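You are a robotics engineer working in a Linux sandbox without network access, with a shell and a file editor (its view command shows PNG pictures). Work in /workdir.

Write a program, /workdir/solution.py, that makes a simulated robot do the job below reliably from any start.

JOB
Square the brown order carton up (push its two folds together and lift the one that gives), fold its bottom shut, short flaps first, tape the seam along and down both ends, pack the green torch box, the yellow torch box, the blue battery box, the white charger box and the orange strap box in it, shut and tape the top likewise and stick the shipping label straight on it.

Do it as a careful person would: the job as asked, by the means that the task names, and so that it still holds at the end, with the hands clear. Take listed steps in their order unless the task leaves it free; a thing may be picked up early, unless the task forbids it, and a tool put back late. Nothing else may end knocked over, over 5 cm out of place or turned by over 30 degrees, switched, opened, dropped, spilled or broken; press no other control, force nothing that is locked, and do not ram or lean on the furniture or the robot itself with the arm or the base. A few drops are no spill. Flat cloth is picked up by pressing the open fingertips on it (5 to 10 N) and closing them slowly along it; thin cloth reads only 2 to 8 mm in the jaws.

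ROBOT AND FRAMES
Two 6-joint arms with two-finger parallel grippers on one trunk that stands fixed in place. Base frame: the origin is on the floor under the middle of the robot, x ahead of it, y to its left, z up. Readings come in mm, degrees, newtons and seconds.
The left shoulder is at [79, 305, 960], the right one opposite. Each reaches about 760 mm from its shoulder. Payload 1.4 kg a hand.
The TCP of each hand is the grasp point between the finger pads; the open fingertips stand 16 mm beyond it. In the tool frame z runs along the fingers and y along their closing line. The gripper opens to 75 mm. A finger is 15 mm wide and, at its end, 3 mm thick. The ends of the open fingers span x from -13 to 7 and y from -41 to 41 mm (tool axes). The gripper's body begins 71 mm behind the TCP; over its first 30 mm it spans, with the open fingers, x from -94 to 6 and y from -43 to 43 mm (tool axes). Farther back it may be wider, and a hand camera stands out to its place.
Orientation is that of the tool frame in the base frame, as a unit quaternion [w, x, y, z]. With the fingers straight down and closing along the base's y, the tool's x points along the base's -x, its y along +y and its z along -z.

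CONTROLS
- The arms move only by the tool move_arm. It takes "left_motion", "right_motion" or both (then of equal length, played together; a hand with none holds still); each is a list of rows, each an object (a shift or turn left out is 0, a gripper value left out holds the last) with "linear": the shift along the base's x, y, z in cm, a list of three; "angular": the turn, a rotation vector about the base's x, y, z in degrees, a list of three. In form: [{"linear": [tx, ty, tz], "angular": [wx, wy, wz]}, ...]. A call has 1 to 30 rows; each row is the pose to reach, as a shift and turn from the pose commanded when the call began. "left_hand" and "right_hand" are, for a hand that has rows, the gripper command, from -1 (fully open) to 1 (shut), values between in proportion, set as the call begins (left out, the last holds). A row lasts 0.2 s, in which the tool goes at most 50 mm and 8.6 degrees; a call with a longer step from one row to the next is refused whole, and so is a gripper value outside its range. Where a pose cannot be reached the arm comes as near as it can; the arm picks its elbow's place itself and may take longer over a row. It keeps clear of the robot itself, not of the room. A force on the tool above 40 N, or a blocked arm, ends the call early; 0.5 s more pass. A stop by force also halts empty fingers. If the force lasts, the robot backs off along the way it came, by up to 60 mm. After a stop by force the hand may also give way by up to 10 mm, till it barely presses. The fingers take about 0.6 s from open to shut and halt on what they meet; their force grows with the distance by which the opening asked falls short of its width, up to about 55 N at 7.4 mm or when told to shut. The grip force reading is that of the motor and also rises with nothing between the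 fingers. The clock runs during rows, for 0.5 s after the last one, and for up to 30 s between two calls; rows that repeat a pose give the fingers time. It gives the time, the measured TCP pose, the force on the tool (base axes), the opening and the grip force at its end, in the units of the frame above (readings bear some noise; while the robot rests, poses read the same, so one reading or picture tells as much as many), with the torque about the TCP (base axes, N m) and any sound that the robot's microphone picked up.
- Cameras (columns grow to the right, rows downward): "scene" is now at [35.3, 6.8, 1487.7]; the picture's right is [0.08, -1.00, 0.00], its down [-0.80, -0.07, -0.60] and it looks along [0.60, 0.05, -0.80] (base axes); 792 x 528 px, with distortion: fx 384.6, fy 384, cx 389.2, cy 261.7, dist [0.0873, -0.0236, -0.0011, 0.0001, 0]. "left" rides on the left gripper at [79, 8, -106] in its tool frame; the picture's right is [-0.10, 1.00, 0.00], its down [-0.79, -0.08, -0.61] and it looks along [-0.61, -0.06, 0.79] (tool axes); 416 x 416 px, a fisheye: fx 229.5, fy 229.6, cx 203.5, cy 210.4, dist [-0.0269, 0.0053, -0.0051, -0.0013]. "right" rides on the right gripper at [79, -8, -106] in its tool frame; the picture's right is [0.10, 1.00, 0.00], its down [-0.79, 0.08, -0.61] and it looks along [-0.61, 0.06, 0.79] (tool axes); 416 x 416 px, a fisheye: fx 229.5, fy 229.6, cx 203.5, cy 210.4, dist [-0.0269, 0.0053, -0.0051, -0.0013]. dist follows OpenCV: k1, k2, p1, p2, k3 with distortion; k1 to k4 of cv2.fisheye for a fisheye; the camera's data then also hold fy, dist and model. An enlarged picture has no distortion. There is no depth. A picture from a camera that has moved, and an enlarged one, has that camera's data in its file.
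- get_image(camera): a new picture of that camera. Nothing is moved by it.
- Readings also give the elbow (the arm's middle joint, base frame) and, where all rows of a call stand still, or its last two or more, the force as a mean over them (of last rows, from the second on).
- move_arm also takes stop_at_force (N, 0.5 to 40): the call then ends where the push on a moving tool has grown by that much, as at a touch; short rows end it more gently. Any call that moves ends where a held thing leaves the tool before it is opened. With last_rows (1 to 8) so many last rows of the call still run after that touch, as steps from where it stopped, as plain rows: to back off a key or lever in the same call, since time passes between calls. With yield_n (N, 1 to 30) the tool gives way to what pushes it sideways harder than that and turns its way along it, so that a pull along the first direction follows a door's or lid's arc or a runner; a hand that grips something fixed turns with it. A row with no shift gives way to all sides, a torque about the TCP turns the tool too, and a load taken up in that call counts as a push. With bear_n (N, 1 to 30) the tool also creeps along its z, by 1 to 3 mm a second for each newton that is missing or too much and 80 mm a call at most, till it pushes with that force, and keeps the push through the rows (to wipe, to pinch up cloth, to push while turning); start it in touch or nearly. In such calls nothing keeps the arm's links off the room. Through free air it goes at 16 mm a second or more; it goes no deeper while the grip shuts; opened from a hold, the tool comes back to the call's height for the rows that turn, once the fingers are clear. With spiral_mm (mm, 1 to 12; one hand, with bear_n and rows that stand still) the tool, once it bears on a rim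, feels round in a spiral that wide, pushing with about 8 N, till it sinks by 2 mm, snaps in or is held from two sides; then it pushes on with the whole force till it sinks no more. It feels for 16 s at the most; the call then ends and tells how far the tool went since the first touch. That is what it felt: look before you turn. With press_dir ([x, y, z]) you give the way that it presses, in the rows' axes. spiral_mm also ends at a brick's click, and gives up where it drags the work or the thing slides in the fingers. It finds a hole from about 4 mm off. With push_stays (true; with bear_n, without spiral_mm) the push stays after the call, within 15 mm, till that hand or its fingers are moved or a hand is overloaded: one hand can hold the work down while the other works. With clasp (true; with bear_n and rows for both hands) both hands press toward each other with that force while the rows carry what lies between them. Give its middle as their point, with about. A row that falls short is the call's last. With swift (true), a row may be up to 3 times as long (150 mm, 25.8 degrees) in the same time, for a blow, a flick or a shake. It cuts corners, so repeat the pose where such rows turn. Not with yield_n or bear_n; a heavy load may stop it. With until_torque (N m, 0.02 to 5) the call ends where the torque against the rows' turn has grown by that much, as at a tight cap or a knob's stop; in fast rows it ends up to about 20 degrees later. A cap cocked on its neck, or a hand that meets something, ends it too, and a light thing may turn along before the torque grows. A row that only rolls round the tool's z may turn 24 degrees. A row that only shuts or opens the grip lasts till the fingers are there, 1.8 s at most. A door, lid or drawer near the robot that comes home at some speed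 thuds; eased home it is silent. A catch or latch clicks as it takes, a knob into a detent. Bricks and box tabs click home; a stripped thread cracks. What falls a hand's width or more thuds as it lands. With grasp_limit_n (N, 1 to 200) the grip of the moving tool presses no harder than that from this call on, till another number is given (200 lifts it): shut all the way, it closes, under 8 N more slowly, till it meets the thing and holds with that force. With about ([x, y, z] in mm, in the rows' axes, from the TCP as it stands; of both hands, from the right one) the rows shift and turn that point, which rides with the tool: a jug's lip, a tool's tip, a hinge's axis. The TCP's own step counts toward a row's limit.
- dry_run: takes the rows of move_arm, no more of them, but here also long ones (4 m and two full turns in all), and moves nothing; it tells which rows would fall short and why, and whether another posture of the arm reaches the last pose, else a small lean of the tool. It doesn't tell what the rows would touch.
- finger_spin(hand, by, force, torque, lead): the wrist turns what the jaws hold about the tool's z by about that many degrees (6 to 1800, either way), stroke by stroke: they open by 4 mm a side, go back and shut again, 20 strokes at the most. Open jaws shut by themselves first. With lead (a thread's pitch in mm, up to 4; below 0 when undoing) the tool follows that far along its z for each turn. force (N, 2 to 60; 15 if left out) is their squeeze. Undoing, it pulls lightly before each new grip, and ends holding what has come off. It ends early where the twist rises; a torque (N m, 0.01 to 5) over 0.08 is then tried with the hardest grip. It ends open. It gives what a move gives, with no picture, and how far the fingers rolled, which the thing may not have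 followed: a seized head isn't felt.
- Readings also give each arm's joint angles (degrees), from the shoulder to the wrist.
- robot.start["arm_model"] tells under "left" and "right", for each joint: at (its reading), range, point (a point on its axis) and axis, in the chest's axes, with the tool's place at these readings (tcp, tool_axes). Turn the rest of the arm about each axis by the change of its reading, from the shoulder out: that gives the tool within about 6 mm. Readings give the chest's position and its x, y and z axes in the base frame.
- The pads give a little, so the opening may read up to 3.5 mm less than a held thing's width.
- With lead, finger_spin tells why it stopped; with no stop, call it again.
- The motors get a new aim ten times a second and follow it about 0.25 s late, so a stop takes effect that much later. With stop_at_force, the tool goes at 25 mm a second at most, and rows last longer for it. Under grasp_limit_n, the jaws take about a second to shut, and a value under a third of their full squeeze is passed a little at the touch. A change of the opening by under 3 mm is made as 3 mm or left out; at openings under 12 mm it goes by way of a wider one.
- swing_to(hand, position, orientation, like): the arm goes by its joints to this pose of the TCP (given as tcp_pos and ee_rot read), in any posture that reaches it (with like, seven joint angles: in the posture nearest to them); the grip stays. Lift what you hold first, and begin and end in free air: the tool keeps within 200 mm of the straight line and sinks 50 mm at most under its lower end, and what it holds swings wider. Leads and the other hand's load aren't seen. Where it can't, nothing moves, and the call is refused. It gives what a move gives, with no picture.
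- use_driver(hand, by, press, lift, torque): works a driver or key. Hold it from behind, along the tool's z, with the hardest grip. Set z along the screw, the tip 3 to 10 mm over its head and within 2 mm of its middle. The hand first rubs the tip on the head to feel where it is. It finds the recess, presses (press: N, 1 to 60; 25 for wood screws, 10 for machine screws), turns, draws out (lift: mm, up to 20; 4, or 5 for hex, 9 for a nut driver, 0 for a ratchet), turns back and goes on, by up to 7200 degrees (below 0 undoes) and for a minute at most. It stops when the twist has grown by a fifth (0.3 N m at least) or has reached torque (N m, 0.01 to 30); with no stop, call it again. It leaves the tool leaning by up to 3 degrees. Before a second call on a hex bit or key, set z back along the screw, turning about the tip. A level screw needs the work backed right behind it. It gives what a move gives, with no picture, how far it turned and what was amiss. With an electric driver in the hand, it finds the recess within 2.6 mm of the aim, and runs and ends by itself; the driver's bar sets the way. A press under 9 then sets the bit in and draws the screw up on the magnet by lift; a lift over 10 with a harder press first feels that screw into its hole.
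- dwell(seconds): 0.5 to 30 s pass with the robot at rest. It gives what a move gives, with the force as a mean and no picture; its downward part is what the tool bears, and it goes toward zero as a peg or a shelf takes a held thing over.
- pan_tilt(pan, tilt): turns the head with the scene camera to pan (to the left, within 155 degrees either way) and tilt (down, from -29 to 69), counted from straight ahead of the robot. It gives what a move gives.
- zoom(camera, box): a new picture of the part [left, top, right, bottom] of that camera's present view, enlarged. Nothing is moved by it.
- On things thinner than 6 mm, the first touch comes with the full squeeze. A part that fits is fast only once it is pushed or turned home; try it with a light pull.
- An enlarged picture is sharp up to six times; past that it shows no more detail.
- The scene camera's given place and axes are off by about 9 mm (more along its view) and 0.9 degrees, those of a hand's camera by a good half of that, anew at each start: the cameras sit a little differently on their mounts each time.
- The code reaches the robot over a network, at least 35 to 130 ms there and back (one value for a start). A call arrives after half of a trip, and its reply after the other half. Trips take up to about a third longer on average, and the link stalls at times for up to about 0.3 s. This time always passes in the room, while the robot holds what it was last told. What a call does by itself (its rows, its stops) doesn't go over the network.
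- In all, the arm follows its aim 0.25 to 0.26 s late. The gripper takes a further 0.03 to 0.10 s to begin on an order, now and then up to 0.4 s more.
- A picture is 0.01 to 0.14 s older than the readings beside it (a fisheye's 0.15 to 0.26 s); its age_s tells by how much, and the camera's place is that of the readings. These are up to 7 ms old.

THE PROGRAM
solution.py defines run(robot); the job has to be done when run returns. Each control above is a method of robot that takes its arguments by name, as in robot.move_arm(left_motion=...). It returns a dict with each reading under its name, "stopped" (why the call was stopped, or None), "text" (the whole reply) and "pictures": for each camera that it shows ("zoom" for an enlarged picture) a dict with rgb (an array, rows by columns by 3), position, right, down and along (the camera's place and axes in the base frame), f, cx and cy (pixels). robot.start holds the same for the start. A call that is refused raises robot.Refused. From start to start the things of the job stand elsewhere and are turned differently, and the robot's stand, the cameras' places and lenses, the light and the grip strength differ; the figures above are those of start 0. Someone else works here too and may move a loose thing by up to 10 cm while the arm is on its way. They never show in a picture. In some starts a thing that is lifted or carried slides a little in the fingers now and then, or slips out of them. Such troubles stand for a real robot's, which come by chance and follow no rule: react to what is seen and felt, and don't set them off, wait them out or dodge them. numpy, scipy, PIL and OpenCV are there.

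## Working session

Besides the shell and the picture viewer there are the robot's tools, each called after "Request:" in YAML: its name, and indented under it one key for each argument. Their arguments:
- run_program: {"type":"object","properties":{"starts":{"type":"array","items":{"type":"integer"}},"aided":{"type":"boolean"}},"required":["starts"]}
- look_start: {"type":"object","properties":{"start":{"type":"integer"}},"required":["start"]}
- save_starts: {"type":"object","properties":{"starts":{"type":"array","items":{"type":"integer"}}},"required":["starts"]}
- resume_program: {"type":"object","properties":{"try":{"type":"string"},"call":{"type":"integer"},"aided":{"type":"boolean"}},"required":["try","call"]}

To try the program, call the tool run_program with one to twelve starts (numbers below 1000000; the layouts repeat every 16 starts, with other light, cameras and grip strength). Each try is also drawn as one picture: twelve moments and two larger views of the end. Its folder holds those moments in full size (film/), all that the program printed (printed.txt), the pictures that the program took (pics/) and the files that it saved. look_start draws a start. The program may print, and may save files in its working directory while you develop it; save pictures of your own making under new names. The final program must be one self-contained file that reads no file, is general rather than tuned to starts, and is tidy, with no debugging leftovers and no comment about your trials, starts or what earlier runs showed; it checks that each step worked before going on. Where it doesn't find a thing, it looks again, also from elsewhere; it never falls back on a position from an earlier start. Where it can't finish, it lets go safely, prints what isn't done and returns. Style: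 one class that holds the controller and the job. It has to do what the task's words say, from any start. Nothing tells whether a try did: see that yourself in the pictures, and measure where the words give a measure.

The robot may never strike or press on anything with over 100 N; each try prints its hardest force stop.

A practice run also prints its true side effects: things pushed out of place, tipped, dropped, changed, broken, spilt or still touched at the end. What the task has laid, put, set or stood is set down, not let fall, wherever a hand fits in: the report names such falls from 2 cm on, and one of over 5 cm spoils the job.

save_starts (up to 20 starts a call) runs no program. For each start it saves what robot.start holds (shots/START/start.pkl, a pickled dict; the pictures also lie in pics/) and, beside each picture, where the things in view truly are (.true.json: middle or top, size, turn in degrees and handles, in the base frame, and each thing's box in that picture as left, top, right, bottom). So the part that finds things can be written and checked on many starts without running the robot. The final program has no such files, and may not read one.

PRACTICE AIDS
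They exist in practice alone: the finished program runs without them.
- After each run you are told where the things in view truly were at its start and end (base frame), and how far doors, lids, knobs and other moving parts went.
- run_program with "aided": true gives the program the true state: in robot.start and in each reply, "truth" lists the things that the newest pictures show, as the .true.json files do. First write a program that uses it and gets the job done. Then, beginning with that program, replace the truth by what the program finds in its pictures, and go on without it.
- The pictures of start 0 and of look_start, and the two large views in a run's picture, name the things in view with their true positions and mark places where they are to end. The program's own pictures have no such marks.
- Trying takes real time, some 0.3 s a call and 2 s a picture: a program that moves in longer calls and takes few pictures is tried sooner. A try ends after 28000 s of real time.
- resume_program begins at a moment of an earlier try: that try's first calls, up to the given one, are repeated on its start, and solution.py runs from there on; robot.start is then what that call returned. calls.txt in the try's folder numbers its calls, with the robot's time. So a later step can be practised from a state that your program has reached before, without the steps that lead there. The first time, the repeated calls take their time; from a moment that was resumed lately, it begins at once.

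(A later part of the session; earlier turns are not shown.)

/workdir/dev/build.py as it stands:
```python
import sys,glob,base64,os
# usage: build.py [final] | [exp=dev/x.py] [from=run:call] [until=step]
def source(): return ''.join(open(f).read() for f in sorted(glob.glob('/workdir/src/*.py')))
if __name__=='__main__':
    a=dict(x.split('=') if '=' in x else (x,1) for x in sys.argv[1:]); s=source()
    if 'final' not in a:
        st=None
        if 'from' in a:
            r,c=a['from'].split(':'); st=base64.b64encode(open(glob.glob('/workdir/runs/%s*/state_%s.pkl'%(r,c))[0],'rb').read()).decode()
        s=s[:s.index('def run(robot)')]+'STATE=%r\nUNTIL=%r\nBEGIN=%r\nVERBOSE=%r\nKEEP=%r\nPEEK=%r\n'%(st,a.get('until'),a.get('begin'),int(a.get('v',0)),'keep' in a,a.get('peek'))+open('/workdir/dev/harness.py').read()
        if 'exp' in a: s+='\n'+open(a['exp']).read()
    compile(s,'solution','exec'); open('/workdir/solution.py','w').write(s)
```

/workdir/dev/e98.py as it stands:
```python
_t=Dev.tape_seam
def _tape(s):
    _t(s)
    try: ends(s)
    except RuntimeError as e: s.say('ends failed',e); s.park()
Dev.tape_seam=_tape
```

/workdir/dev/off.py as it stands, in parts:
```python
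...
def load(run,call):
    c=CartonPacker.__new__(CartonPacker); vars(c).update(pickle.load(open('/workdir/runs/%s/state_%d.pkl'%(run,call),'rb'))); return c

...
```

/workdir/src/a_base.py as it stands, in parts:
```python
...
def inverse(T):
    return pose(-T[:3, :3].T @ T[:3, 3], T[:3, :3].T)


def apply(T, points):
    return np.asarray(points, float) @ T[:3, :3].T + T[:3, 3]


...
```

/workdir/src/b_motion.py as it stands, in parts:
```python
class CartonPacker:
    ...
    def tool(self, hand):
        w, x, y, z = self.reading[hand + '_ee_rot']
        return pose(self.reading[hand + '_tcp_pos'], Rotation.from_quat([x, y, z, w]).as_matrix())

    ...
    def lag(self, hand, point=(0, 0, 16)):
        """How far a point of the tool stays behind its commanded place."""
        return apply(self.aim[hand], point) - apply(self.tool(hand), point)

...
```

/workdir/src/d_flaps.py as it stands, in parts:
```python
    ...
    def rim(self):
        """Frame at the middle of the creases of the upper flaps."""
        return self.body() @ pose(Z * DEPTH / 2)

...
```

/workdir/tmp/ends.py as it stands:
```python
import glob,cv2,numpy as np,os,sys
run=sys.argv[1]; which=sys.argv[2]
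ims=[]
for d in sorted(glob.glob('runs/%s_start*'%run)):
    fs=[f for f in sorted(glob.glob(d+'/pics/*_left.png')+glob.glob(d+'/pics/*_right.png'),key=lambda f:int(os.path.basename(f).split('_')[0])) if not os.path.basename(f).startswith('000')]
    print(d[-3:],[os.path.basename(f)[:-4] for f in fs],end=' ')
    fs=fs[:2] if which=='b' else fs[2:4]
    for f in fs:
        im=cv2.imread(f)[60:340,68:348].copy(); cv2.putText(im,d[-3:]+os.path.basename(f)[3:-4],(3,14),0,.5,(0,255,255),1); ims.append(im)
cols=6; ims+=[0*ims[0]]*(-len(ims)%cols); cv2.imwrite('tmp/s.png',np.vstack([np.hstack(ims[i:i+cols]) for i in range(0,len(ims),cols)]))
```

```bash
cd /workdir && cat > tmp/pl2.py <<'EOF'
exec(open('dev/off.py').read())
for s in (144,145,147,148,150,151,152,154,155,157,158,159):
    L=open('runs/160_start%d/log.txt'%s).read()
    call=[int(m) for m in re.findall(r'#(\d+) ROLL \(141, -10\)',L)][0]
    y=re.findall(r'ROLL \(140.5, -64.0\) \(-[\d.]+, -1.5\) -> \[(.*?)\] (.*)',L)[0]
    c=load('160_start%d'%s,call-1); tip=apply(inverse(c.rim())@c.tool('left'),(-3,0,16))
    k=[int(m) for m in re.findall(r'#(\d+) rub_label:\d+<\S* l p|#(\d+) XXX',L) for m in m if m]
    out=''
    if k:
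        d=load('160_start%d'%s,k[0]); out=' rubpin %s lag %s'%(apply(inverse(d.rim())@d.tool('left'),(-3,0,16)).round(0),d.lag('left').round(0))
    print(s,'droop',round(c.droop['left']),'tip',tip.round(0),'lag',c.lag('left').round(0),y,out)
EOF
python3 tmp/pl2.py; grep -n "def over_end" -A6 src/*.py; grep -n "def loaded" -A14 src/a_base.py
```

```text
144 droop -4 tip [-0. 11.  3.] lag [-44.  31. -64.] (' -2.9 137.7 -64.1', "['rip']") 
145 droop -26 tip [-4. 23. -6.] lag [-40.  30. -55.] (' -2.5 136.9 -62.8', "['rip']")  rubpin [  0. 109.  -1.] lag [-22.  16. -28.]
147 droop -21 tip [-6. 10. -5.] lag [-36.  33. -52.] (' -2.5 138.9 -66.3', "['rip']")  rubpin [ -3. 108.  -2.] lag [-18.  16. -27.]
148 droop 11 tip [2. 6. 9.] lag [-45.  35. -68.] (' -1.7 136.7 -64.2', "['rip']")  rubpin [  4. 102.  12.] lag [-25.  21. -42.]
150 droop 15 tip [ 1.  8. 12.] lag [-43.  35. -67.] (' -0.9 136.2 -66.7', "['rip']")  rubpin [  2. 101.  13.] lag [-25.  23. -44.]
151 droop -13 tip [-2.  7. -2.] lag [-41.  32. -58.] (' -2.2 134.6 -66.5', "['rip']")  rubpin [ -1. 106.   4.] lag [-21.  19. -35.]
152 droop -4 tip [-1. 15.  3.] lag [-42.  33. -63.] (' -2.6 136.8 -65.8', "['rip']")  rubpin [ -2. 104.   5.] lag [-19.  19. -34.]
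154 droop 5 tip [1. 8. 7.] lag [-47.  32. -66.] (' -1.4 137.8 -66.1', "['rip']")  rubpin [ -0. 105.   8.] lag [-19.  16. -34.]
155 droop 9 tip [ -3. -14.  11.] lag [-38.  43. -66.] (' -2.7 136.8 -66. ', "['rip']")  rubpin [ -1. 104.   8.] lag [-21.  19. -37.]
157 droop -35 tip [-3. 20. -0.] lag [-41.  34. -58.] ('  0.4 140.5 -63. ', "['rip']") 
158 droop -4 tip [-0.  5.  3.] lag [-43.  35. -63.] (' -2.4 135.4 -64.3', "['rip']")  rubpin [ -1. 105.   6.] lag [-22.  21. -36.]
159 droop 13 tip [ -1. -13.  15.] lag [-39.  44. -69.] (' -0.8 139.4 -64.3', "['rip']")  rubpin [ -3. 102.   9.] lag [-19.  22. -39.]
src/a_base.py:327:def over_end(hand, tip, pitch, slew, roll=0.0, across=0.0):
src/a_base.py-328-    """A hand that points in over its end of the carton; tip lies `across` from its jaws' middle, toward the far side."""
src/a_base.py-329-    side = SIDE[hand]
src/a_base.py-330-    return at_tip(tip, rot(Z, side * slew) @ rot(X, side * pitch) @ rot(Y, roll) @ frame(-side * Y, -Z), 5, side * across)
src/a_base.py-331-
src/a_base.py-332-
src/a_base.py-333-def gun_on_seam(y, z, lean, slew, tilt):
253:def loaded(hand, T, *pushes):
254-    """The pose to command so that the soft arm rests at T while it exerts each (force, point)."""
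255-    q, margin = solve(hand, T)
256-    if margin < -5:
257-        return T
258-    torques = sum(jacobian(hand, q, point) @ force for force, point in pushes)
259-    return forward(hand, q + np.degrees(torques / JOINT_STIFFNESS))
260-
261-
262-def within_reach(hand, T, axis):
263-    """The pose, turned about an axis through the TCP by as little as brings it within reach."""
264-    poses = pose(T[:3, 3], rot(axis, np.arange(0, 40, 2)) @ T[:3, :3])
265-    return poses[np.minimum(solve(hand, poses)[1], 6).argmax()]
266-
267-
```

```bash
cd /workdir && python3 dev/build.py exp=dev/e98.py
```

```text
(no output)
```

Request:
run_program:
  starts: [160,161,162,163,164,165,167,169,170,171,172,173]
  aided: true

```text
start 160: the program ran to its end; ended at 1264 s after 601 calls; force stops 0; side effects: none; picture: runs/161_start160/film.png
truly, at the start (base frame, mm): green torch box middle [663.0, 458.0, 776.0], turned -79.0 degrees; brown order carton inside top [474.0, 135.0, 833.0], turned -100.0 degrees; yellow torch box middle [575.0, 441.0, 776.0], turned -79.0 degrees; blue battery box middle [486.0, 476.0, 759.0], turned -79.0 degrees; white charger box middle [506.0, 374.0, 765.0], turned -79.0 degrees; orange strap box middle [427.0, 412.0, 760.0], turned -79.0 degrees; shipping label middle [631.0, -421.0, 823.0], turned -92.0 degrees; brown order carton back bottom flap middle [393.0, -33.0, 752.0], turned to 0.0 degrees (shut 90.0, open 0.0); brown order carton right bottom flap middle [391.0, -68.0, 745.0], turned to -0.0 degrees (shut 90.0, open 0.0); brown order carton front bottom flap middle [423.0, 144.0, 742.0], turned to 0.0 degrees (shut 90.0, open 0.0); brown order carton back wall middle [485.0, -49.0, 752.0], turned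 to 178.0 degrees (shut 90.0, open 0.0); brown order carton left bottom flap middle [433.0, 178.0, 749.0], turned to 0.0 degrees (shut 90.0, open 0.0); brown order carton left wall middle [522.0, 163.0, 749.0], turned to 2.0 degrees (shut 90.0, open 0.0); brown order carton back top flap middle [578.0, -65.0, 752.0], turned to 0.0 degrees (shut 90.0, open 0.0); brown order carton left top flap middle [610.0, 148.0, 749.0], turned to 0.0 degrees (shut 90.0, open 0.0)
truly, at the end (base frame, mm): brown order carton middle [546.0, 6.0, 790.0], turned -87.0 degrees; shipping label middle [407.0, -2.0, 840.0], turned 3.0 degrees
truly, parts that move: brown order carton back bottom flap turns from 90 (shut) to 0 (open) degrees: 0 at the start, -14.9 to 90.3 on the way, 90 at the end; brown order carton right bottom flap turns from 90 (shut) to 0 (open) degrees: -0 at the start, -0 to 107.4 on the way, 89.7 at the end; brown order carton front bottom flap turns from 90 (shut) to 0 (open) degrees: 0 at the start, -12.4 to 90.3 on the way, 90 at the end; brown order carton back wall turns from 90 (shut) to 0 (open) degrees: 178 at the start, 45 to 178 on the way, 89.3 at the end; brown order carton left bottom flap turns from 90 (shut) to 0 (open) degrees: 0 at the start, 0 to 102.7 on the way, 89.7 at the end; brown order carton left wall turns from 90 (shut) to 0 (open) degrees: 2 at the start, 2 to 135 on the way, 90.7 at the end; brown order carton back top flap turns from 90 (shut) to 0 (open) degrees: 0 at the start, -12.1 to 90.3 on the way, 90.3 at the end; brown order carton left top flap turns from 90 (shut) to 0 (open) degrees: 0 at the start, 0 to 99.7 on the way, 90 at the end
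#125 ! fold_from_open:1479<fold_flaps:1512 ['stopped in row 25 (left hand): the held thing left the tool; the commanded pose is now the measured one']
#243 see_box orange [387.1 401.6 756.4] err [ 6.1  2.6 -1.6] 0.3
The carton is packed, taped and labelled.
#599 END step 18 t=1260 cpu=79

start 161: the program ran to its end; ended at 1297 s after 630 calls; force stops 0; side effects: none; picture: runs/161_start161/film.png
truly, at the start (base frame, mm): brown order carton middle [391.0, 179.0, 742.0], turned -83.0 degrees; green torch box middle [487.0, 437.0, 776.0], turned 117.0 degrees; brown order carton inside top [349.0, 174.0, 833.0], turned -83.0 degrees; yellow torch box middle [568.0, 477.0, 776.0], turned 117.0 degrees; blue battery box middle [662.0, 467.0, 759.0], turned 117.0 degrees; white charger box middle [616.0, 560.0, 765.0], turned 117.0 degrees; orange strap box middle [702.0, 544.0, 760.0], turned 117.0 degrees; shipping label middle [542.0, -360.0, 823.0], turned -85.0 degrees; brown order carton back bottom flap middle [321.0, -12.0, 752.0], turned to 0.0 degrees (shut 90.0, open 0.0); brown order carton back wall middle [414.0, 1.0, 752.0], turned to 178.0 degrees (shut 90.0, open 0.0); brown order carton front bottom flap middle [298.0, 167.0, 742.0], turned to 0.0 degrees (shut 90.0, open 0.0); brown order carton left bottom flap middle [297.0, 202.0, 749.0], turned to 0.0 degrees (shut 90.0, open 0.0); brown order carton left wall middle [387.0, 214.0, 749.0], turned to 2.0 degrees (shut 90.0, open 0.0); brown order carton back top flap middle [507.0, 13.0, 752.0], turned to 0.0 degrees (shut 90.0, open 0.0); brown order carton left top flap middle [476.0, 225.0, 749.0], turned to 0.0 degrees (shut 90.0, open 0.0); red tape gun middle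 [462.0, -212.0, 777.0], turned 5.0 degrees
truly, at the end (base frame, mm): brown order carton middle [529.0, 7.0, 790.0], turned -85.0 degrees; shipping label middle [392.0, -4.0, 840.0], turned 4.0 degrees
truly, parts that move: brown order carton back bottom flap turns from 90 (shut) to 0 (open) degrees: 0 at the start, -14.9 to 90.3 on the way, 90 at the end; brown order carton back wall turns from 90 (shut) to 0 (open) degrees: 178 at the start, 45 to 178 on the way, 88.9 at the end; brown order carton front bottom flap turns from 90 (shut) to 0 (open) degrees: 0 at the start, -12.3 to 90.3 on the way, 90 at the end; brown order carton left bottom flap turns from 90 (shut) to 0 (open) degrees: 0 at the start, 0 to 102.2 on the way, 89.7 at the end; brown order carton left wall turns from 90 (shut) to 0 (open) degrees: 2 at the start, 2 to 135 on the way, 91.1 at the end; brown order carton back top flap turns from 90 (shut) to 0 (open) degrees: 0 at the start, -12 to 90.3 on the way, 90.2 at the end; brown order carton left top flap turns from 90 (shut) to 0 (open) degrees: 0 at the start, 0 to 99.5 on the way, 90 at the end; brown order carton front top flap turns from 90 (shut) to 0 (open) degrees: 0 at the start, -13.4 to 90.3 on the way, 89.9 at the end
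#403 see_box orange [665.8 530.  760. ] err [ 6.8  4.  -6. ] -4.7
#404 see_box orange [665.3 531.3 760. ] err [ 6.3  5.3 -6. ] -4.6
#405 see_box orange [665.7 531.5 760. ] err [ 6.7  5.5 -6. ] -6.0
#411 see_box orange [564.  498.9 760. ] err [ 4.   3.9 -6. ] 0.1
#412 see_box orange [564.4 498.9 760. ] err [ 4.4  3.9 -6. ] -0.9
The carton is packed, taped and labelled.
#628 END step 18 t=1294 cpu=83

start 162: the program ran to its end; ended at 1292 s after 611 calls; force stops 1, the hardest at 40 N; side effects: none; picture: runs/161_start162/film.png
truly, at the start (base frame, mm): green torch box middle [382.0, 493.0, 776.0], turned 100.0 degrees; brown order carton inside top [408.0, 226.0, 833.0], turned -80.0 degrees; yellow torch box middle [471.0, 509.0, 776.0], turned 100.0 degrees; blue battery box middle [559.0, 472.0, 759.0], turned 100.0 degrees; white charger box middle [540.0, 575.0, 765.0], turned 100.0 degrees; orange strap box middle [618.0, 536.0, 760.0], turned 100.0 degrees; shipping label middle [568.0, -322.0, 823.0], turned -95.0 degrees; brown order carton back bottom flap middle [388.0, 40.0, 752.0], turned to 0.0 degrees (shut 90.0, open 0.0); brown order carton front bottom flap middle [357.0, 217.0, 742.0], turned to 0.0 degrees (shut 90.0, open 0.0); brown order carton back wall middle [480.0, 56.0, 752.0], turned to 178.0 degrees (shut 90.0, open 0.0); brown order carton left bottom flap middle [355.0, 252.0, 749.0], turned to 0.0 degrees (shut 90.0, open 0.0); brown order carton left wall middle [443.0, 268.0, 749.0], turned to 2.0 degrees (shut 90.0, open 0.0); brown order carton back top flap middle [573.0, 72.0, 752.0], turned to 0.0 degrees (shut 90.0, open 0.0); red tape gun middle [515.0, -161.0, 777.0], turned -5.0 degrees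; brown order carton front top flap middle [542.0, 249.0, 742.0], turned to 0.0 degrees (shut 90.0, open 0.0); brown order carton left top flap middle [532.0, 283.0, 749.0], turned to 0.0 degrees (shut 90.0, open 0.0)
truly, at the end (base frame, mm): brown order carton middle [552.0, 84.0, 790.0], turned -78.0 degrees; shipping label middle [417.0, 54.0, 840.0], turned 11.0 degrees
truly, parts that move: brown order carton back bottom flap turns from 90 (shut) to 0 (open) degrees: 0 at the start, -14.1 to 90.3 on the way, 90 at the end; brown order carton front bottom flap turns from 90 (shut) to 0 (open) degrees: 0 at the start, -12.3 to 90.3 on the way, 90 at the end; brown order carton back wall turns from 90 (shut) to 0 (open) degrees: 178 at the start, 45 to 178 on the way, 91.7 at the end; brown order carton left bottom flap turns from 90 (shut) to 0 (open) degrees: 0 at the start, 0 to 105.9 on the way, 89.7 at the end; brown order carton left wall turns from 90 (shut) to 0 (open) degrees: 2 at the start, 2 to 135 on the way, 88.3 at the end; brown order carton back top flap turns from 90 (shut) to 0 (open) degrees: 0 at the start, -11 to 90.3 on the way, 90 at the end; brown order carton front top flap turns from 90 (shut) to 0 (open) degrees: 0 at the start, -14.1 to 90.3 on the way, 90.3 at the end; brown order carton left top flap turns from 90 (shut) to 0 (open) degrees: 0 at the start, 0 to 98.3 on the way, 90 at the end
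#469 ! roll:1609<_roll:2280 ['right hand out of reach, approached as far as the arm can: row 5 (row 5: the arm would meet the other arm; short by 7.0 mm and 2.0 degrees)', 'heard: rip']
#470 ! roll:1609<_roll:2280 ['right hand out of reach, approached as far as the arm can: row 1 (row 1: the arm would meet the other arm; short by 6.0 mm and 2.0 degrees)']
#471 ! roll:1609<_roll:2280 ['right hand out of reach, approached as far as the arm can: row 1 (row 1: the arm would meet the other arm; short by 7.0 mm and 2.0 degrees)']
#565 ! rub_label:2111<succeeds:2155 ['stopped in row 8 (right hand): the force on the tool passed its limit at 40 N (the readings are from after the stop); the commanded pose is now the measured one']
#567 Trouble ('stopped in row 8 (right hand): the force on the tool passed its limit at 40 N (the readings are from after the stop); the commanded pose is now the measured one') rub_label:2111
Trouble in trying to rub the label down: stopped in row 8 (right hand): the force on the tool passed its limit at 40 N (the readings are from after the stop); the commanded pose is now the measured one
The carton is packed, taped and labelled.
#609 END step 18 t=1289 cpu=81

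start 163: the program ran to its end; ended at 1100 s after 591 calls; force stops 0; side effects: none; picture: runs/161_start163/film.png
truly, at the start (base frame, mm): green torch box middle [641.0, 411.0, 776.0], turned -104.0 degrees; brown order carton inside top [487.0, 130.0, 833.0], turned -90.0 degrees; yellow torch box middle [554.0, 433.0, 776.0], turned -104.0 degrees; blue battery box middle [489.0, 503.0, 759.0], turned -104.0 degrees; white charger box middle [464.0, 402.0, 765.0], turned -104.0 degrees; orange strap box middle [409.0, 469.0, 760.0], turned -104.0 degrees; shipping label middle [625.0, -410.0, 823.0], turned -90.0 degrees; brown order carton back bottom flap middle [436.0, -50.0, 752.0], turned to 0.0 degrees (shut 90.0, open 0.0); brown order carton right bottom flap middle [440.0, -85.0, 745.0], turned to -0.0 degrees (shut 90.0, open 0.0); brown order carton front bottom flap middle [436.0, 130.0, 742.0], turned to 0.0 degrees (shut 90.0, open 0.0); brown order carton left bottom flap middle [440.0, 165.0, 749.0], turned to 0.0 degrees (shut 90.0, open 0.0); brown order carton back wall middle [529.0, -50.0, 752.0], turned to 178.0 degrees (shut 90.0, open 0.0); brown order carton left wall middle [529.0, 165.0, 749.0], turned to 2.0 degrees (shut 90.0, open 0.0); brown order carton back top flap middle [623.0, -50.0, 752.0], turned to 0.0 degrees (shut 90.0, open 0.0); red tape gun middle [559.0, -255.0, 777.0], turned 0.0 degrees; brown order carton front top flap middle [623.0, 130.0, 742.0], turned to 0.0 degrees (shut 90.0, open 0.0)
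truly, at the end (base frame, mm): brown order carton middle [530.0, 14.0, 790.0], turned -85.0 degrees; shipping label middle [625.0, -410.0, 823.0], turned -90.0 degrees
truly, parts that move: brown order carton back bottom flap turns from 90 (shut) to 0 (open) degrees: 0 at the start, -16.6 to 90.3 on the way, 90 at the end; brown order carton right bottom flap turns from 90 (shut) to 0 (open) degrees: -0 at the start, -0 to 113.9 on the way, 89.7 at the end; brown order carton front bottom flap turns from 90 (shut) to 0 (open) degrees: 0 at the start, -12.6 to 90.3 on the way, 90 at the end; brown order carton left bottom flap turns from 90 (shut) to 0 (open) degrees: 0 at the start, 0 to 100.9 on the way, 89.7 at the end; brown order carton back wall turns from 90 (shut) to 0 (open) degrees: 178 at the start, 45 to 178 on the way, 90.8 at the end; brown order carton left wall turns from 90 (shut) to 0 (open) degrees: 2 at the start, 2 to 135 on the way, 89.2 at the end; brown order carton back top flap turns from 90 (shut) to 0 (open) degrees: 0 at the start, -7.5 to 90.3 on the way, 90.2 at the end; brown order carton front top flap turns from 90 (shut) to 0 (open) degrees: 0 at the start, -0.4 to 90.3 on the way, 90.1 at the end
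#505 ! travel:843<lay_gun:1554 ['stopped in row 21 (right hand): the held thing left the tool; the commanded pose is now the measured one']
#508 Trouble ('stopped in row 21 (right hand): the held thing left the tool; the commanded pose is now the measured one') travel:843<lay_gun:1554<put_gun_back:1587
Trouble in trying to put the tape gun back: stopped in row 21 (right hand): the held thing left the tool; the commanded pose is now the measured one
#518 see_gun gun [ 505.1 -268.2  777. ] err [  9.1 -16.2   0. ] -1.0
#519 see_gun gun [ 505.4 -268.9  777. ] err [  9.4 -16.9   0. ] -1.1
#533 see_gun gun [ 505.5 -268.2  777. ] err [  9.5 -16.2   0. ] -0.8
#534 see_gun gun [ 505.7 -268.7  777. ] err [  9.7 -16.7   0. ] -0.9
#536 Trouble ('the tape gun could not be taken') take_gun:1551<put_gun_back:1586
Trouble in trying to put the tape gun back: the tape gun could not be taken
#544 see_gun gun [ 505.5 -269.1  777. ] err [  9.5 -17.1   0. ] -1.1
#545 see_gun gun [ 505.4 -268.5  777. ] err [  9.4 -16.5   0. ] -1.0
#552 see_gun gun [ 505.5 -268.1  777. ] err [  9.5 -16.1   0. ] -0.7
#553 see_gun gun [ 505.5 -268.9  777. ] err [  9.5 -16.9   0. ] -1.0
#557 Trouble ('the tape gun could not be taken') take_gun:1551<put_gun_back:1586
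Trouble in trying to put the tape gun back: the tape gun could not be taken
#565 see_gun gun [ 505.5 -268.7  777. ] err [  9.5 -16.7   0. ] -1.0
#566 see_gun gun [ 505.4 -268.7  777. ] err [  9.4 -16.7   0. ] -1.0
#585 Trouble ('the tape gun is not to be seen') locate:950<see_gun:1010<take_gun:1534<put_gun_back:1586
Trouble in trying to put the tape gun back: the tape gun is not to be seen
Not done: put the tape gun back; lay the label on the carton; rub the label down
#589 END step 15 t=1097 cpu=81

start 164: the program ran to its end; ended at 1304 s after 624 calls; force stops 0; side effects: none; picture: runs/161_start164/film.png
truly, at the start (base frame, mm): green torch box middle [758.0, 443.0, 776.0], turned -66.0 degrees; brown order carton inside top [467.0, 76.0, 833.0], turned -86.0 degrees; yellow torch box middle [676.0, 406.0, 776.0], turned -66.0 degrees; blue battery box middle [582.0, 420.0, 759.0], turned -66.0 degrees; white charger box middle [625.0, 325.0, 765.0], turned -66.0 degrees; orange strap box middle [539.0, 344.0, 760.0], turned -66.0 degrees; shipping label middle [552.0, -481.0, 823.0], turned -97.0 degrees; brown order carton back bottom flap middle [430.0, -108.0, 752.0], turned to 0.0 degrees (shut 90.0, open 0.0); brown order carton front bottom flap middle [416.0, 71.0, 742.0], turned to 0.0 degrees (shut 90.0, open 0.0); brown order carton left bottom flap middle [417.0, 107.0, 749.0], turned to 0.0 degrees (shut 90.0, open 0.0); brown order carton back wall middle [523.0, -101.0, 752.0], turned to 178.0 degrees (shut 90.0, open 0.0); brown order carton left wall middle [507.0, 114.0, 749.0], turned to 2.0 degrees (shut 90.0, open 0.0); brown order carton back top flap middle [617.0, -93.0, 752.0], turned to 0.0 degrees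 (shut 90.0, open 0.0); red tape gun middle [504.0, -318.0, 777.0], turned -7.0 degrees; brown order carton front top flap middle [603.0, 86.0, 742.0], turned to 0.0 degrees (shut 90.0, open 0.0)
truly, at the end (base frame, mm): brown order carton middle [548.0, 7.0, 790.0], turned -89.0 degrees; shipping label middle [410.0, 5.0, 840.0], turned 0.0 degrees
truly, parts that move: brown order carton back bottom flap turns from 90 (shut) to 0 (open) degrees: 0 at the start, -15 to 90.3 on the way, 90 at the end; brown order carton front bottom flap turns from 90 (shut) to 0 (open) degrees: 0 at the start, -13.7 to 90.3 on the way, 90 at the end; brown order carton left bottom flap turns from 90 (shut) to 0 (open) degrees: 0 at the start, 0 to 107.4 on the way, 89.7 at the end; brown order carton back wall turns from 90 (shut) to 0 (open) degrees: 178 at the start, 45 to 178 on the way, 89.4 at the end; brown order carton left wall turns from 90 (shut) to 0 (open) degrees: 2 at the start, 2 to 135 on the way, 90.6 at the end; brown order carton back top flap turns from 90 (shut) to 0 (open) degrees: 0 at the start, -13.2 to 90.3 on the way, 90 at the end; brown order carton front top flap turns from 90 (shut) to 0 (open) degrees: 0 at the start, -13.9 to 90.3 on the way, 90.3 at the end; brown order carton right bottom flap turns from 90 (shut) to 0 (open) degrees: -0 at the start, -0 to 106 on the way, 89.7 at the end
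#360 moved? blue True
#412 moved? orange True
The carton is packed, taped and labelled.
#622 END step 18 t=1301 cpu=86

start 165: the program ran to its end; ended at 1217 s after 603 calls; force stops 0; side effects: none; picture: runs/161_start165/film.png
truly, at the start (base frame, mm): brown order carton middle [440.0, 131.0, 742.0], turned -71.0 degrees; green torch box middle [596.0, 436.0, 776.0], turned -94.0 degrees; brown order carton inside top [400.0, 117.0, 833.0], turned -71.0 degrees; yellow torch box middle [507.0, 442.0, 776.0], turned -94.0 degrees; blue battery box middle [430.0, 500.0, 759.0], turned -94.0 degrees; white charger box middle [423.0, 396.0, 765.0], turned -94.0 degrees; orange strap box middle [357.0, 453.0, 760.0], turned -94.0 degrees; shipping label middle [575.0, -410.0, 823.0], turned -90.0 degrees; brown order carton front bottom flap middle [351.0, 101.0, 742.0], turned to 0.0 degrees (shut 90.0, open 0.0); brown order carton left bottom flap middle [344.0, 135.0, 749.0], turned to 0.0 degrees (shut 90.0, open 0.0); brown order carton back bottom flap middle [408.0, -70.0, 752.0], turned to 0.0 degrees (shut 90.0, open 0.0); order board middle [477.0, 444.0, 744.0], turned -94.0 degrees; brown order carton left wall middle [429.0, 164.0, 749.0], turned to 2.0 degrees (shut 90.0, open 0.0); brown order carton back wall middle [497.0, -40.0, 752.0], turned to 178.0 degrees (shut 90.0, open 0.0); brown order carton left top flap middle [514.0, 193.0, 749.0], turned to 0.0 degrees (shut 90.0, open 0.0); brown order carton front top flap middle [529.0, 161.0, 742.0], turned to 0.0 degrees (shut 90.0, open 0.0)
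truly, at the end (base frame, mm): brown order carton middle [540.0, 9.0, 790.0], turned -86.0 degrees; shipping label middle [400.0, 1.0, 840.0], turned 4.0 degrees
truly, parts that move: brown order carton front bottom flap turns from 90 (shut) to 0 (open) degrees: 0 at the start, -12.5 to 90.3 on the way, 90 at the end; brown order carton left bottom flap turns from 90 (shut) to 0 (open) degrees: 0 at the start, 0 to 102.4 on the way, 89.7 at the end; brown order carton back bottom flap turns from 90 (shut) to 0 (open) degrees: 0 at the start, -15.6 to 90.3 on the way, 90 at the end; brown order carton left wall turns from 90 (shut) to 0 (open) degrees: 2 at the start, 2 to 135 on the way, 90.5 at the end; brown order carton back wall turns from 90 (shut) to 0 (open) degrees: 178 at the start, 45 to 178 on the way, 89.5 at the end; brown order carton left top flap turns from 90 (shut) to 0 (open) degrees: 0 at the start, 0 to 100.2 on the way, 90 at the end; brown order carton front top flap turns from 90 (shut) to 0 (open) degrees: 0 at the start, -14.3 to 90.3 on the way, 89.9 at the end; brown order carton back top flap turns from 90 (shut) to 0 (open) degrees: 0 at the start, -13 to 90.3 on the way, 90.2 at the end
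#353 ! travel:843<set_in:1955 ['stopped in row 5 (left hand): the held thing left the tool; the commanded pose is now the measured one']
#356 Trouble ('stopped in row 5 (left hand): the held thing left the tool; the commanded pose is now the measured one') travel:843<set_in:1955<pack_box:2007
Trouble in trying to pack the white box: stopped in row 5 (left hand): the held thing left the tool; the commanded pose is now the measured one
The carton is packed, taped and labelled.
#601 END step 18 t=1214 cpu=81

start 167: the program ran to its end; ended at 1279 s after 615 calls; force stops 0; side effects: none; picture: runs/161_start167/film.png
truly, at the start (base frame, mm): green torch box middle [536.0, 411.0, 776.0], turned 97.0 degrees; brown order carton inside top [394.0, 126.0, 833.0], turned -81.0 degrees; yellow torch box middle [626.0, 422.0, 776.0], turned 97.0 degrees; blue battery box middle [711.0, 380.0, 759.0], turned 97.0 degrees; white charger box middle [699.0, 483.0, 765.0], turned 97.0 degrees; orange strap box middle [775.0, 440.0, 760.0], turned 97.0 degrees; shipping label middle [559.0, -421.0, 823.0], turned -95.0 degrees; brown order carton back bottom flap middle [372.0, -60.0, 752.0], turned to 0.0 degrees (shut 90.0, open 0.0); brown order carton left bottom flap middle [342.0, 153.0, 749.0], turned to 0.0 degrees (shut 90.0, open 0.0); brown order carton front bottom flap middle [343.0, 118.0, 742.0], turned to 0.0 degrees (shut 90.0, open 0.0); brown order carton back wall middle [464.0, -45.0, 752.0], turned to 178.0 degrees (shut 90.0, open 0.0); brown order carton left wall middle [430.0, 167.0, 749.0], turned to 2.0 degrees (shut 90.0, open 0.0); brown order carton left top flap middle [519.0, 181.0, 749.0], turned to 0.0 degrees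 (shut 90.0, open 0.0); brown order carton back top flap middle [557.0, -30.0, 752.0], turned to 0.0 degrees (shut 90.0, open 0.0); brown order carton front top flap middle [529.0, 147.0, 742.0], turned to 0.0 degrees (shut 90.0, open 0.0); red tape gun middle [507.0, -260.0, 777.0], turned -5.0 degrees
truly, at the end (base frame, mm): brown order carton middle [535.0, 5.0, 790.0], turned -93.0 degrees; shipping label middle [400.0, 10.0, 840.0], turned -2.0 degrees
truly, parts that move: brown order carton back bottom flap turns from 90 (shut) to 0 (open) degrees: 0 at the start, -16.1 to 90.3 on the way, 90 at the end; brown order carton left bottom flap turns from 90 (shut) to 0 (open) degrees: 0 at the start, 0 to 102.8 on the way, 89.7 at the end; brown order carton front bottom flap turns from 90 (shut) to 0 (open) degrees: 0 at the start, -13.7 to 90.3 on the way, 90 at the end; brown order carton back wall turns from 90 (shut) to 0 (open) degrees: 178 at the start, 45 to 178 on the way, 91.1 at the end; brown order carton left wall turns from 90 (shut) to 0 (open) degrees: 2 at the start, 2 to 135 on the way, 88.9 at the end; brown order carton left top flap turns from 90 (shut) to 0 (open) degrees: 0 at the start, 0 to 100.9 on the way, 90 at the end; brown order carton back top flap turns from 90 (shut) to 0 (open) degrees: 0 at the start, -13.1 to 90.3 on the way, 90.3 at the end; brown order carton front top flap turns from 90 (shut) to 0 (open) degrees: 0 at the start, -14.6 to 90.3 on the way, 89.9 at the end
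The carton is packed, taped and labelled.
#613 END step 18 t=1276 cpu=87

start 169: the program ran to its end; ended at 1317 s after 641 calls; force stops 0; side effects: none; picture: runs/161_start169/film.png
truly, at the start (base frame, mm): brown order carton middle [399.0, 126.0, 742.0], turned -87.0 degrees; green torch box middle [551.0, 375.0, 776.0], turned -128.0 degrees; brown order carton inside top [357.0, 124.0, 833.0], turned -87.0 degrees; yellow torch box middle [480.0, 431.0, 776.0], turned -128.0 degrees; blue battery box middle [450.0, 521.0, 759.0], turned -128.0 degrees; white charger box middle [385.0, 440.0, 765.0], turned -128.0 degrees; orange strap box middle [363.0, 524.0, 760.0], turned -128.0 degrees; shipping label middle [488.0, -412.0, 823.0], turned -83.0 degrees; brown order carton back bottom flap middle [314.0, -58.0, 752.0], turned to 0.0 degrees (shut 90.0, open 0.0); brown order carton front bottom flap middle [305.0, 122.0, 742.0], turned to 0.0 degrees (shut 90.0, open 0.0); brown order carton back wall middle [407.0, -54.0, 752.0], turned to 178.0 degrees (shut 90.0, open 0.0); brown order carton left bottom flap middle [308.0, 157.0, 749.0], turned to 0.0 degrees (shut 90.0, open 0.0); order board middle [457.0, 449.0, 744.0], turned -128.0 degrees; brown order carton left wall middle [397.0, 161.0, 749.0], turned to 2.0 degrees (shut 90.0, open 0.0); brown order carton back top flap middle [501.0, -49.0, 752.0], turned to 0.0 degrees (shut 90.0, open 0.0); brown order carton left top flap middle [487.0, 165.0, 749.0], turned to 0.0 degrees (shut 90.0, open 0.0)
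truly, at the end (base frame, mm): brown order carton middle [577.0, -68.0, 790.0], turned -92.0 degrees; shipping label middle [441.0, -65.0, 840.0], turned -2.0 degrees
truly, parts that move: brown order carton back bottom flap turns from 90 (shut) to 0 (open) degrees: 0 at the start, -16.2 to 90.3 on the way, 90 at the end; brown order carton front bottom flap turns from 90 (shut) to 0 (open) degrees: 0 at the start, -12.9 to 90.3 on the way, 90 at the end; brown order carton back wall turns from 90 (shut) to 0 (open) degrees: 178 at the start, 45 to 178 on the way, 90.5 at the end; brown order carton left bottom flap turns from 90 (shut) to 0 (open) degrees: 0 at the start, 0 to 103.1 on the way, 89.7 at the end; brown order carton left wall turns from 90 (shut) to 0 (open) degrees: 2 at the start, 2 to 135 on the way, 89.5 at the end; brown order carton back top flap turns from 90 (shut) to 0 (open) degrees: 0 at the start, -12.7 to 90.3 on the way, 90.3 at the end; brown order carton left top flap turns from 90 (shut) to 0 (open) degrees: 0 at the start, 0 to 100.8 on the way, 90 at the end; brown order carton front top flap turns from 90 (shut) to 0 (open) degrees: 0 at the start, -14.1 to 90.3 on the way, 89.8 at the end
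#348 ! take_box:1920<pack_box:1996 ['stopped in row 5 (left hand): the held thing left the tool; the commanded pose is now the measured one']
#351 Trouble ('stopped in row 5 (left hand): the held thing left the tool; the commanded pose is now the measured one') take_box:1920<pack_box:1996
Trouble in trying to pack the white box: stopped in row 5 (left hand): the held thing left the tool; the commanded pose is now the measured one
#389 ! take_box:1920<pack_box:1996 ['stopped in row 5 (left hand): the held thing left the tool; the commanded pose is now the measured one']
#392 Trouble ('stopped in row 5 (left hand): the held thing left the tool; the commanded pose is now the measured one') take_box:1920<pack_box:1996
Trouble in trying to pack the orange box: stopped in row 5 (left hand): the held thing left the tool; the commanded pose is now the measured one
#443 ! fold_from_open:1479<fold_flaps:1512 ['stopped in row 24 (left hand): the held thing left the tool; the commanded pose is now the measured one']
#579 Trouble ('the label is not where the fingers should hold it') lay_label:2079
Trouble in trying to lay the label on the carton: the label is not where the fingers should hold it
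The carton is packed, taped and labelled.
#639 END step 18 t=1314 cpu=80

start 170: the program ran to its end; ended at 1238 s after 601 calls; force stops 0; side effects: none; picture: runs/161_start170/film.png
truly, at the start (base frame, mm): green torch box middle [430.0, 571.0, 776.0], turned 71.0 degrees; brown order carton inside top [461.0, 220.0, 833.0], turned -78.0 degrees; yellow torch box middle [515.0, 542.0, 776.0], turned 71.0 degrees; blue battery box middle [574.0, 467.0, 759.0], turned 71.0 degrees; white charger box middle [608.0, 565.0, 765.0], turned 71.0 degrees; orange strap box middle [657.0, 493.0, 760.0], turned 71.0 degrees; shipping label middle [631.0, -324.0, 823.0], turned -91.0 degrees; brown order carton back bottom flap middle [448.0, 33.0, 752.0], turned to 0.0 degrees (shut 90.0, open 0.0); brown order carton front bottom flap middle [411.0, 209.0, 742.0], turned to 0.0 degrees (shut 90.0, open 0.0); brown order carton left bottom flap middle [407.0, 244.0, 749.0], turned to 0.0 degrees (shut 90.0, open 0.0); brown order carton back wall middle [540.0, 53.0, 752.0], turned to 178.0 degrees (shut 90.0, open 0.0); brown order carton left wall middle [495.0, 263.0, 749.0], turned to 2.0 degrees (shut 90.0, open 0.0); brown order carton back top flap middle [632.0, 73.0, 752.0], turned to 0.0 degrees (shut 90.0, open 0.0); red tape gun middle [568.0, -167.0, 777.0], turned -1.0 degrees; brown order carton front top flap middle [594.0, 248.0, 742.0], turned to 0.0 degrees (shut 90.0, open 0.0); order board middle [544.0, 532.0, 744.0], turned 71.0 degrees
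truly, at the end (base frame, mm): brown order carton middle [542.0, 45.0, 790.0], turned -87.0 degrees; shipping label middle [406.0, 34.0, 840.0], turned 1.0 degrees
truly, parts that move: brown order carton back bottom flap turns from 90 (shut) to 0 (open) degrees: 0 at the start, -14.9 to 90.3 on the way, 90 at the end; brown order carton front bottom flap turns from 90 (shut) to 0 (open) degrees: 0 at the start, -13.4 to 90.3 on the way, 90 at the end; brown order carton left bottom flap turns from 90 (shut) to 0 (open) degrees: 0 at the start, 0 to 104.9 on the way, 89.7 at the end; brown order carton back wall turns from 90 (shut) to 0 (open) degrees: 178 at the start, 45 to 178 on the way, 91.1 at the end; brown order carton left wall turns from 90 (shut) to 0 (open) degrees: 2 at the start, 2 to 135 on the way, 88.9 at the end; brown order carton back top flap turns from 90 (shut) to 0 (open) degrees: 0 at the start, -12.1 to 90.3 on the way, 89.9 at the end; brown order carton front top flap turns from 90 (shut) to 0 (open) degrees: 0 at the start, -15 to 90.3 on the way, 90.3 at the end; brown order carton right bottom flap turns from 90 (shut) to 0 (open) degrees: -0 at the start, -0 to 108 on the way, 89.7 at the end
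#347 moved? white True
The carton is packed, taped and labelled.
#599 END step 18 t=1235 cpu=78

start 171: the program ran to its end; ended at 1381 s after 667 calls; force stops 0; side effects: none; picture: runs/161_start171/film.png
truly, at the start (base frame, mm): green torch box middle [569.0, 613.0, 776.0], turned 5.0 degrees; brown order carton inside top [474.0, 174.0, 833.0], turned -91.0 degrees; yellow torch box middle [576.0, 523.0, 776.0], turned 5.0 degrees; blue battery box middle [531.0, 439.0, 759.0], turned 5.0 degrees; white charger box middle [635.0, 448.0, 765.0], turned 5.0 degrees; orange strap box middle [589.0, 373.0, 760.0], turned 5.0 degrees; shipping label middle [563.0, -381.0, 823.0], turned -96.0 degrees; brown order carton back bottom flap middle [419.0, -5.0, 752.0], turned to 0.0 degrees (shut 90.0, open 0.0); brown order carton front bottom flap middle [423.0, 175.0, 742.0], turned to 0.0 degrees (shut 90.0, open 0.0); brown order carton back wall middle [513.0, -6.0, 752.0], turned to 178.0 degrees (shut 90.0, open 0.0); brown order carton left bottom flap middle [427.0, 210.0, 749.0], turned to 0.0 degrees (shut 90.0, open 0.0); brown order carton left wall middle [517.0, 209.0, 749.0], turned to 2.0 degrees (shut 90.0, open 0.0); red tape gun middle [512.0, -220.0, 777.0], turned -6.0 degrees; brown order carton back top flap middle [607.0, -8.0, 752.0], turned to 0.0 degrees (shut 90.0, open 0.0); brown order carton front top flap middle [610.0, 172.0, 742.0], turned to 0.0 degrees (shut 90.0, open 0.0)
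truly, at the end (base frame, mm): brown order carton middle [537.0, 6.0, 790.0], turned -95.0 degrees; shipping label middle [404.0, 14.0, 840.0], turned -3.0 degrees
truly, parts that move: brown order carton back bottom flap turns from 90 (shut) to 0 (open) degrees: 0 at the start, -16 to 90.3 on the way, 90 at the end; brown order carton front bottom flap turns from 90 (shut) to 0 (open) degrees: 0 at the start, -13.8 to 90.3 on the way, 90 at the end; brown order carton back wall turns from 90 (shut) to 0 (open) degrees: 178 at the start, 45 to 178 on the way, 91 at the end; brown order carton left bottom flap turns from 90 (shut) to 0 (open) degrees: 0 at the start, 0 to 104.9 on the way, 89.7 at the end; brown order carton left wall turns from 90 (shut) to 0 (open) degrees: 2 at the start, 2 to 135 on the way, 89 at the end; brown order carton back top flap turns from 90 (shut) to 0 (open) degrees: 0 at the start, -13.7 to 90.3 on the way, 90 at the end; brown order carton front top flap turns from 90 (shut) to 0 (open) degrees: 0 at the start, -16 to 90.3 on the way, 90.3 at the end; brown order carton right bottom flap turns from 90 (shut) to 0 (open) degrees: -0 at the start, -0 to 107 on the way, 89.7 at the end
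#222 Trouble ('the tape has a gap') tape_seam:1802<_tape:2302
Trouble in trying to tape the bottom: the tape has a gap
The carton is packed, taped and labelled.
#665 END step 18 t=1378 cpu=89

start 172: the program ran to its end; ended at 1205 s after 601 calls; force stops 1, the hardest at 40 N; side effects: none; picture: runs/161_start172/film.png
truly, at the start (base frame, mm): brown order carton middle [413.0, 77.0, 742.0], turned -101.0 degrees; green torch box middle [554.0, 423.0, 776.0], turned -79.0 degrees; brown order carton inside top [372.0, 85.0, 833.0], turned -101.0 degrees; yellow torch box middle [466.0, 405.0, 776.0], turned -79.0 degrees; blue battery box middle [377.0, 440.0, 759.0], turned -79.0 degrees; white charger box middle [398.0, 338.0, 765.0], turned -79.0 degrees; orange strap box middle [319.0, 375.0, 760.0], turned -79.0 degrees; shipping label middle [529.0, -464.0, 823.0], turned -92.0 degrees; brown order carton back bottom flap middle [286.0, -82.0, 752.0], turned to 0.0 degrees (shut 90.0, open 0.0); brown order carton right bottom flap middle [284.0, -117.0, 745.0], turned to -0.0 degrees (shut 90.0, open 0.0); brown order carton back wall middle [378.0, -100.0, 752.0], turned to 178.0 degrees (shut 90.0, open 0.0); brown order carton front bottom flap middle [321.0, 95.0, 742.0], turned to 0.0 degrees (shut 90.0, open 0.0); brown order carton left bottom flap middle [331.0, 128.0, 749.0], turned to 0.0 degrees (shut 90.0, open 0.0); brown order carton left wall middle [420.0, 111.0, 749.0], turned to 2.0 degrees (shut 90.0, open 0.0); brown order carton back top flap middle [471.0, -118.0, 752.0], turned to 0.0 degrees (shut 90.0, open 0.0); brown order carton front top flap middle [505.0, 59.0, 742.0], turned to 0.0 degrees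 (shut 90.0, open 0.0)
truly, at the end (base frame, mm): brown order carton middle [553.0, 11.0, 790.0], turned -83.0 degrees; shipping label middle [416.0, -7.0, 840.0], turned 5.0 degrees
truly, parts that move: brown order carton back bottom flap turns from 90 (shut) to 0 (open) degrees: 0 at the start, -15.3 to 90.3 on the way, 90 at the end; brown order carton right bottom flap turns from 90 (shut) to 0 (open) degrees: -0 at the start, -0 to 108.3 on the way, 89.7 at the end; brown order carton back wall turns from 90 (shut) to 0 (open) degrees: 178 at the start, 45 to 178 on the way, 91.6 at the end; brown order carton front bottom flap turns from 90 (shut) to 0 (open) degrees: 0 at the start, -11.6 to 90.3 on the way, 90 at the end; brown order carton left bottom flap turns from 90 (shut) to 0 (open) degrees: 0 at the start, 0 to 105 on the way, 89.7 at the end; brown order carton left wall turns from 90 (shut) to 0 (open) degrees: 2 at the start, 2 to 135 on the way, 88.4 at the end; brown order carton back top flap turns from 90 (shut) to 0 (open) degrees: 0 at the start, -12 to 90.3 on the way, 90 at the end; brown order carton front top flap turns from 90 (shut) to 0 (open) degrees: 0 at the start, -14.1 to 90.3 on the way, 90.3 at the end
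#360 ! descend:757<close_on:1890 ['stopped in row 4 (left hand): the force on the tool passed its limit at 40 N (the readings are from after the stop); the commanded pose is now the measured one']
#362 Trouble ('stopped in row 4 (left hand): the force on the tool passed its limit at 40 N (the readings are from after the stop); the commanded pose is now the measured one') descend:757<close_on:1890<take_box:1914<pack_box:1996
Trouble in trying to pack the orange box: stopped in row 4 (left hand): the force on the tool passed its limit at 40 N (the readings are from after the stop); the commanded pose is now the measured one
#414 ! fold_from_open:1479<fold_flaps:1512 ['stopped in row 25 (left hand): the held thing left the tool; the commanded pose is now the measured one']
#532 Trouble ('the label is not where the fingers should hold it') lay_label:2079
Trouble in trying to lay the label on the carton: the label is not where the fingers should hold it
The carton is packed, taped and labelled.
#599 END step 18 t=1201 cpu=75

start 173: the program ran to its end; ended at 1177 s after 651 calls; force stops 0; side effects: od label is still touched; picture: runs/161_start173/film.png
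truly, at the start (base frame, mm): green torch box middle [682.0, 429.0, 776.0], turned -109.0 degrees; brown order carton inside top [452.0, 130.0, 833.0], turned -95.0 degrees; yellow torch box middle [597.0, 459.0, 776.0], turned -109.0 degrees; blue battery box middle [539.0, 534.0, 759.0], turned -109.0 degrees; white charger box middle [505.0, 436.0, 765.0], turned -109.0 degrees; orange strap box middle [456.0, 508.0, 760.0], turned -109.0 degrees; shipping label middle [628.0, -420.0, 823.0], turned -91.0 degrees; brown order carton back bottom flap middle [386.0, -45.0, 752.0], turned to 0.0 degrees (shut 90.0, open 0.0); brown order carton right bottom flap middle [387.0, -80.0, 745.0], turned to -0.0 degrees (shut 90.0, open 0.0); brown order carton front bottom flap middle [401.0, 134.0, 742.0], turned to 0.0 degrees (shut 90.0, open 0.0); brown order carton back wall middle [480.0, -52.0, 752.0], turned to 178.0 degrees (shut 90.0, open 0.0); brown order carton left bottom flap middle [407.0, 169.0, 749.0], turned to 0.0 degrees (shut 90.0, open 0.0); brown order carton left wall middle [497.0, 162.0, 749.0], turned to 2.0 degrees (shut 90.0, open 0.0); brown order carton back top flap middle [573.0, -60.0, 752.0], turned to 0.0 degrees (shut 90.0, open 0.0); brown order carton front top flap middle [588.0, 119.0, 742.0], turned to 0.0 degrees (shut 90.0, open 0.0); brown order carton left top flap middle [587.0, 155.0, 749.0], turned to 0.0 degrees (shut 90.0, open 0.0)
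truly, at the end (base frame, mm): brown order carton middle [529.0, 5.0, 790.0], turned -86.0 degrees; shipping label middle [132.0, -552.0, 999.0], turned -53.0 degrees
truly, parts that move: brown order carton back bottom flap turns from 90 (shut) to 0 (open) degrees: 0 at the start, -14.5 to 90.3 on the way, 90 at the end; brown order carton right bottom flap turns from 90 (shut) to 0 (open) degrees: -0 at the start, -0 to 119.6 on the way, 89.7 at the end; brown order carton front bottom flap turns from 90 (shut) to 0 (open) degrees: 0 at the start, -10.5 to 90.3 on the way, 90 at the end; brown order carton back wall turns from 90 (shut) to 0 (open) degrees: 178 at the start, 47 to 178 on the way, 89 at the end; brown order carton left bottom flap turns from 90 (shut) to 0 (open) degrees: 0 at the start, 0 to 100.3 on the way, 89.7 at the end; brown order carton left wall turns from 90 (shut) to 0 (open) degrees: 2 at the start, 2 to 133 on the way, 91 at the end; brown order carton back top flap turns from 90 (shut) to 0 (open) degrees: 0 at the start, -10.6 to 90.3 on the way, 90.2 at the end; brown order carton front top flap turns from 90 (shut) to 0 (open) degrees: 0 at the start, -13.8 to 90.3 on the way, 90.1 at the end
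#191 ! roll:1609<_roll:2280 ['stopped in row 10 (right hand): the arm was blocked; the commanded pose is now the measured one']
#194 ! roll:1609<_roll:2280 ['stopped in row 6 (right hand): the arm was blocked; the commanded pose is now the measured one']
#575 Trouble ('the label is not to be seen') locate:950<see_label:1021<take_label:2038<lay_label:2068
Trouble in trying to lay the label on the carton: the label is not to be seen
#598 Trouble ('the label is not to be seen') locate:950<see_label:1021<take_label:2038<lay_label:2068
Trouble in trying to lay the label on the carton: the label is not to be seen
#621 Trouble ('the label is not to be seen') locate:950<see_label:1021<take_label:2038<lay_label:2068
Trouble in trying to lay the label on the carton: the label is not to be seen
#645 Trouble ('the label is not to be seen') locate:950<see_label:1021<take_label:2038<lay_label:2068
Trouble in trying to lay the label on the carton: the label is not to be seen
Not done: lay the label on the carton; rub the label down
#649 END step 16 t=1174 cpu=95
```

```bash
cd /workdir; python3 tmp/ends.py 161 t >/dev/null; python3 - <<'EOF'
import cv2
im=cv2.imread('/workdir/tmp/s.png'); cv2.imwrite('/workdir/tmp/s.png',cv2.resize(im,None,fx=.75,fy=.75,interpolation=cv2.INTER_AREA))
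EOF
for s in 160 161 162 163 164 165 167 169 170 171 172 173; do echo -n "$s: "; grep 'ROLL (140.5, -64' runs/161_start$s/log.txt | sed 's/.*(-\([0-9.]*\), -1.5) ->/\1/' | tr '\n' ' '; echo; done
```

```text
160: 7 [ -1.4 136.7 -65.9] ['rip'] 7 [ -1.2 137.  -65.5] ['rip', 'snap', 'rip'] 
161: 7 [ -2.7 130.9 -62.9] ['rip'] 7 [ -2.1 136.3 -63.4] ['rip', 'snap', 'rip'] 
162: 7 [ -0.1 140.2 -65.9] ['rip'] 7 [ -2.7 137.3 -67.1] ['rip', 'snap', 'rip'] 
163: 7 [ -2.6 138.2 -67.3] ['rip'] 7 [ -2.7 136.9 -66. ] ['rip', 'snap', 'rip'] 
164: 7 [ -3.1 133.2 -66.3] ['rip'] 7 [ -2.4 131.9 -66.3] ['rip', 'snap', 'rip'] 
165: 7 [ -2.9 136.9 -62.8] ['rip'] 7 [ -1.7 136.5 -64.2] ['rip', 'snap', 'rip'] 
167: 7 [ -1.9 135.  -64.7] ['rip'] 7 [ -3.7 130.8 -65.6] ['rip', 'snap', 'rip'] 
169: 7 [ -1.6 137.  -66.1] ['rip'] 7 [ -2.1 133.7 -65.9] ['rip', 'snap', 'rip'] 
170: 7 [ -1.8 136.1 -64.2] ['rip'] 7 [ -0.6 137.  -66.7] ['rip', 'snap', 'rip'] 
171: 7 [ -3.6 138.4 -66.1] [] 8.5 [ -4.  136.9 -65.7] [] 10 [ -3.2 134.6 -66.4] [] 7 [ -2.9 135.9 -67.5] ['rip'] 7 [ -4.5 132.4 -66.8] ['rip', 'snap', 'rip'] 
172: 7 [ -1.2 138.1 -64.6] ['rip'] 7 [ -2.1 135.6 -64.8] ['rip', 'snap', 'rip'] 
173: 7 [ -0.7 135.5 -60.9] ['rip'] 7 [  0.6 140.9 -63.8] ['rip', 'snap', 'rip'] 
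```

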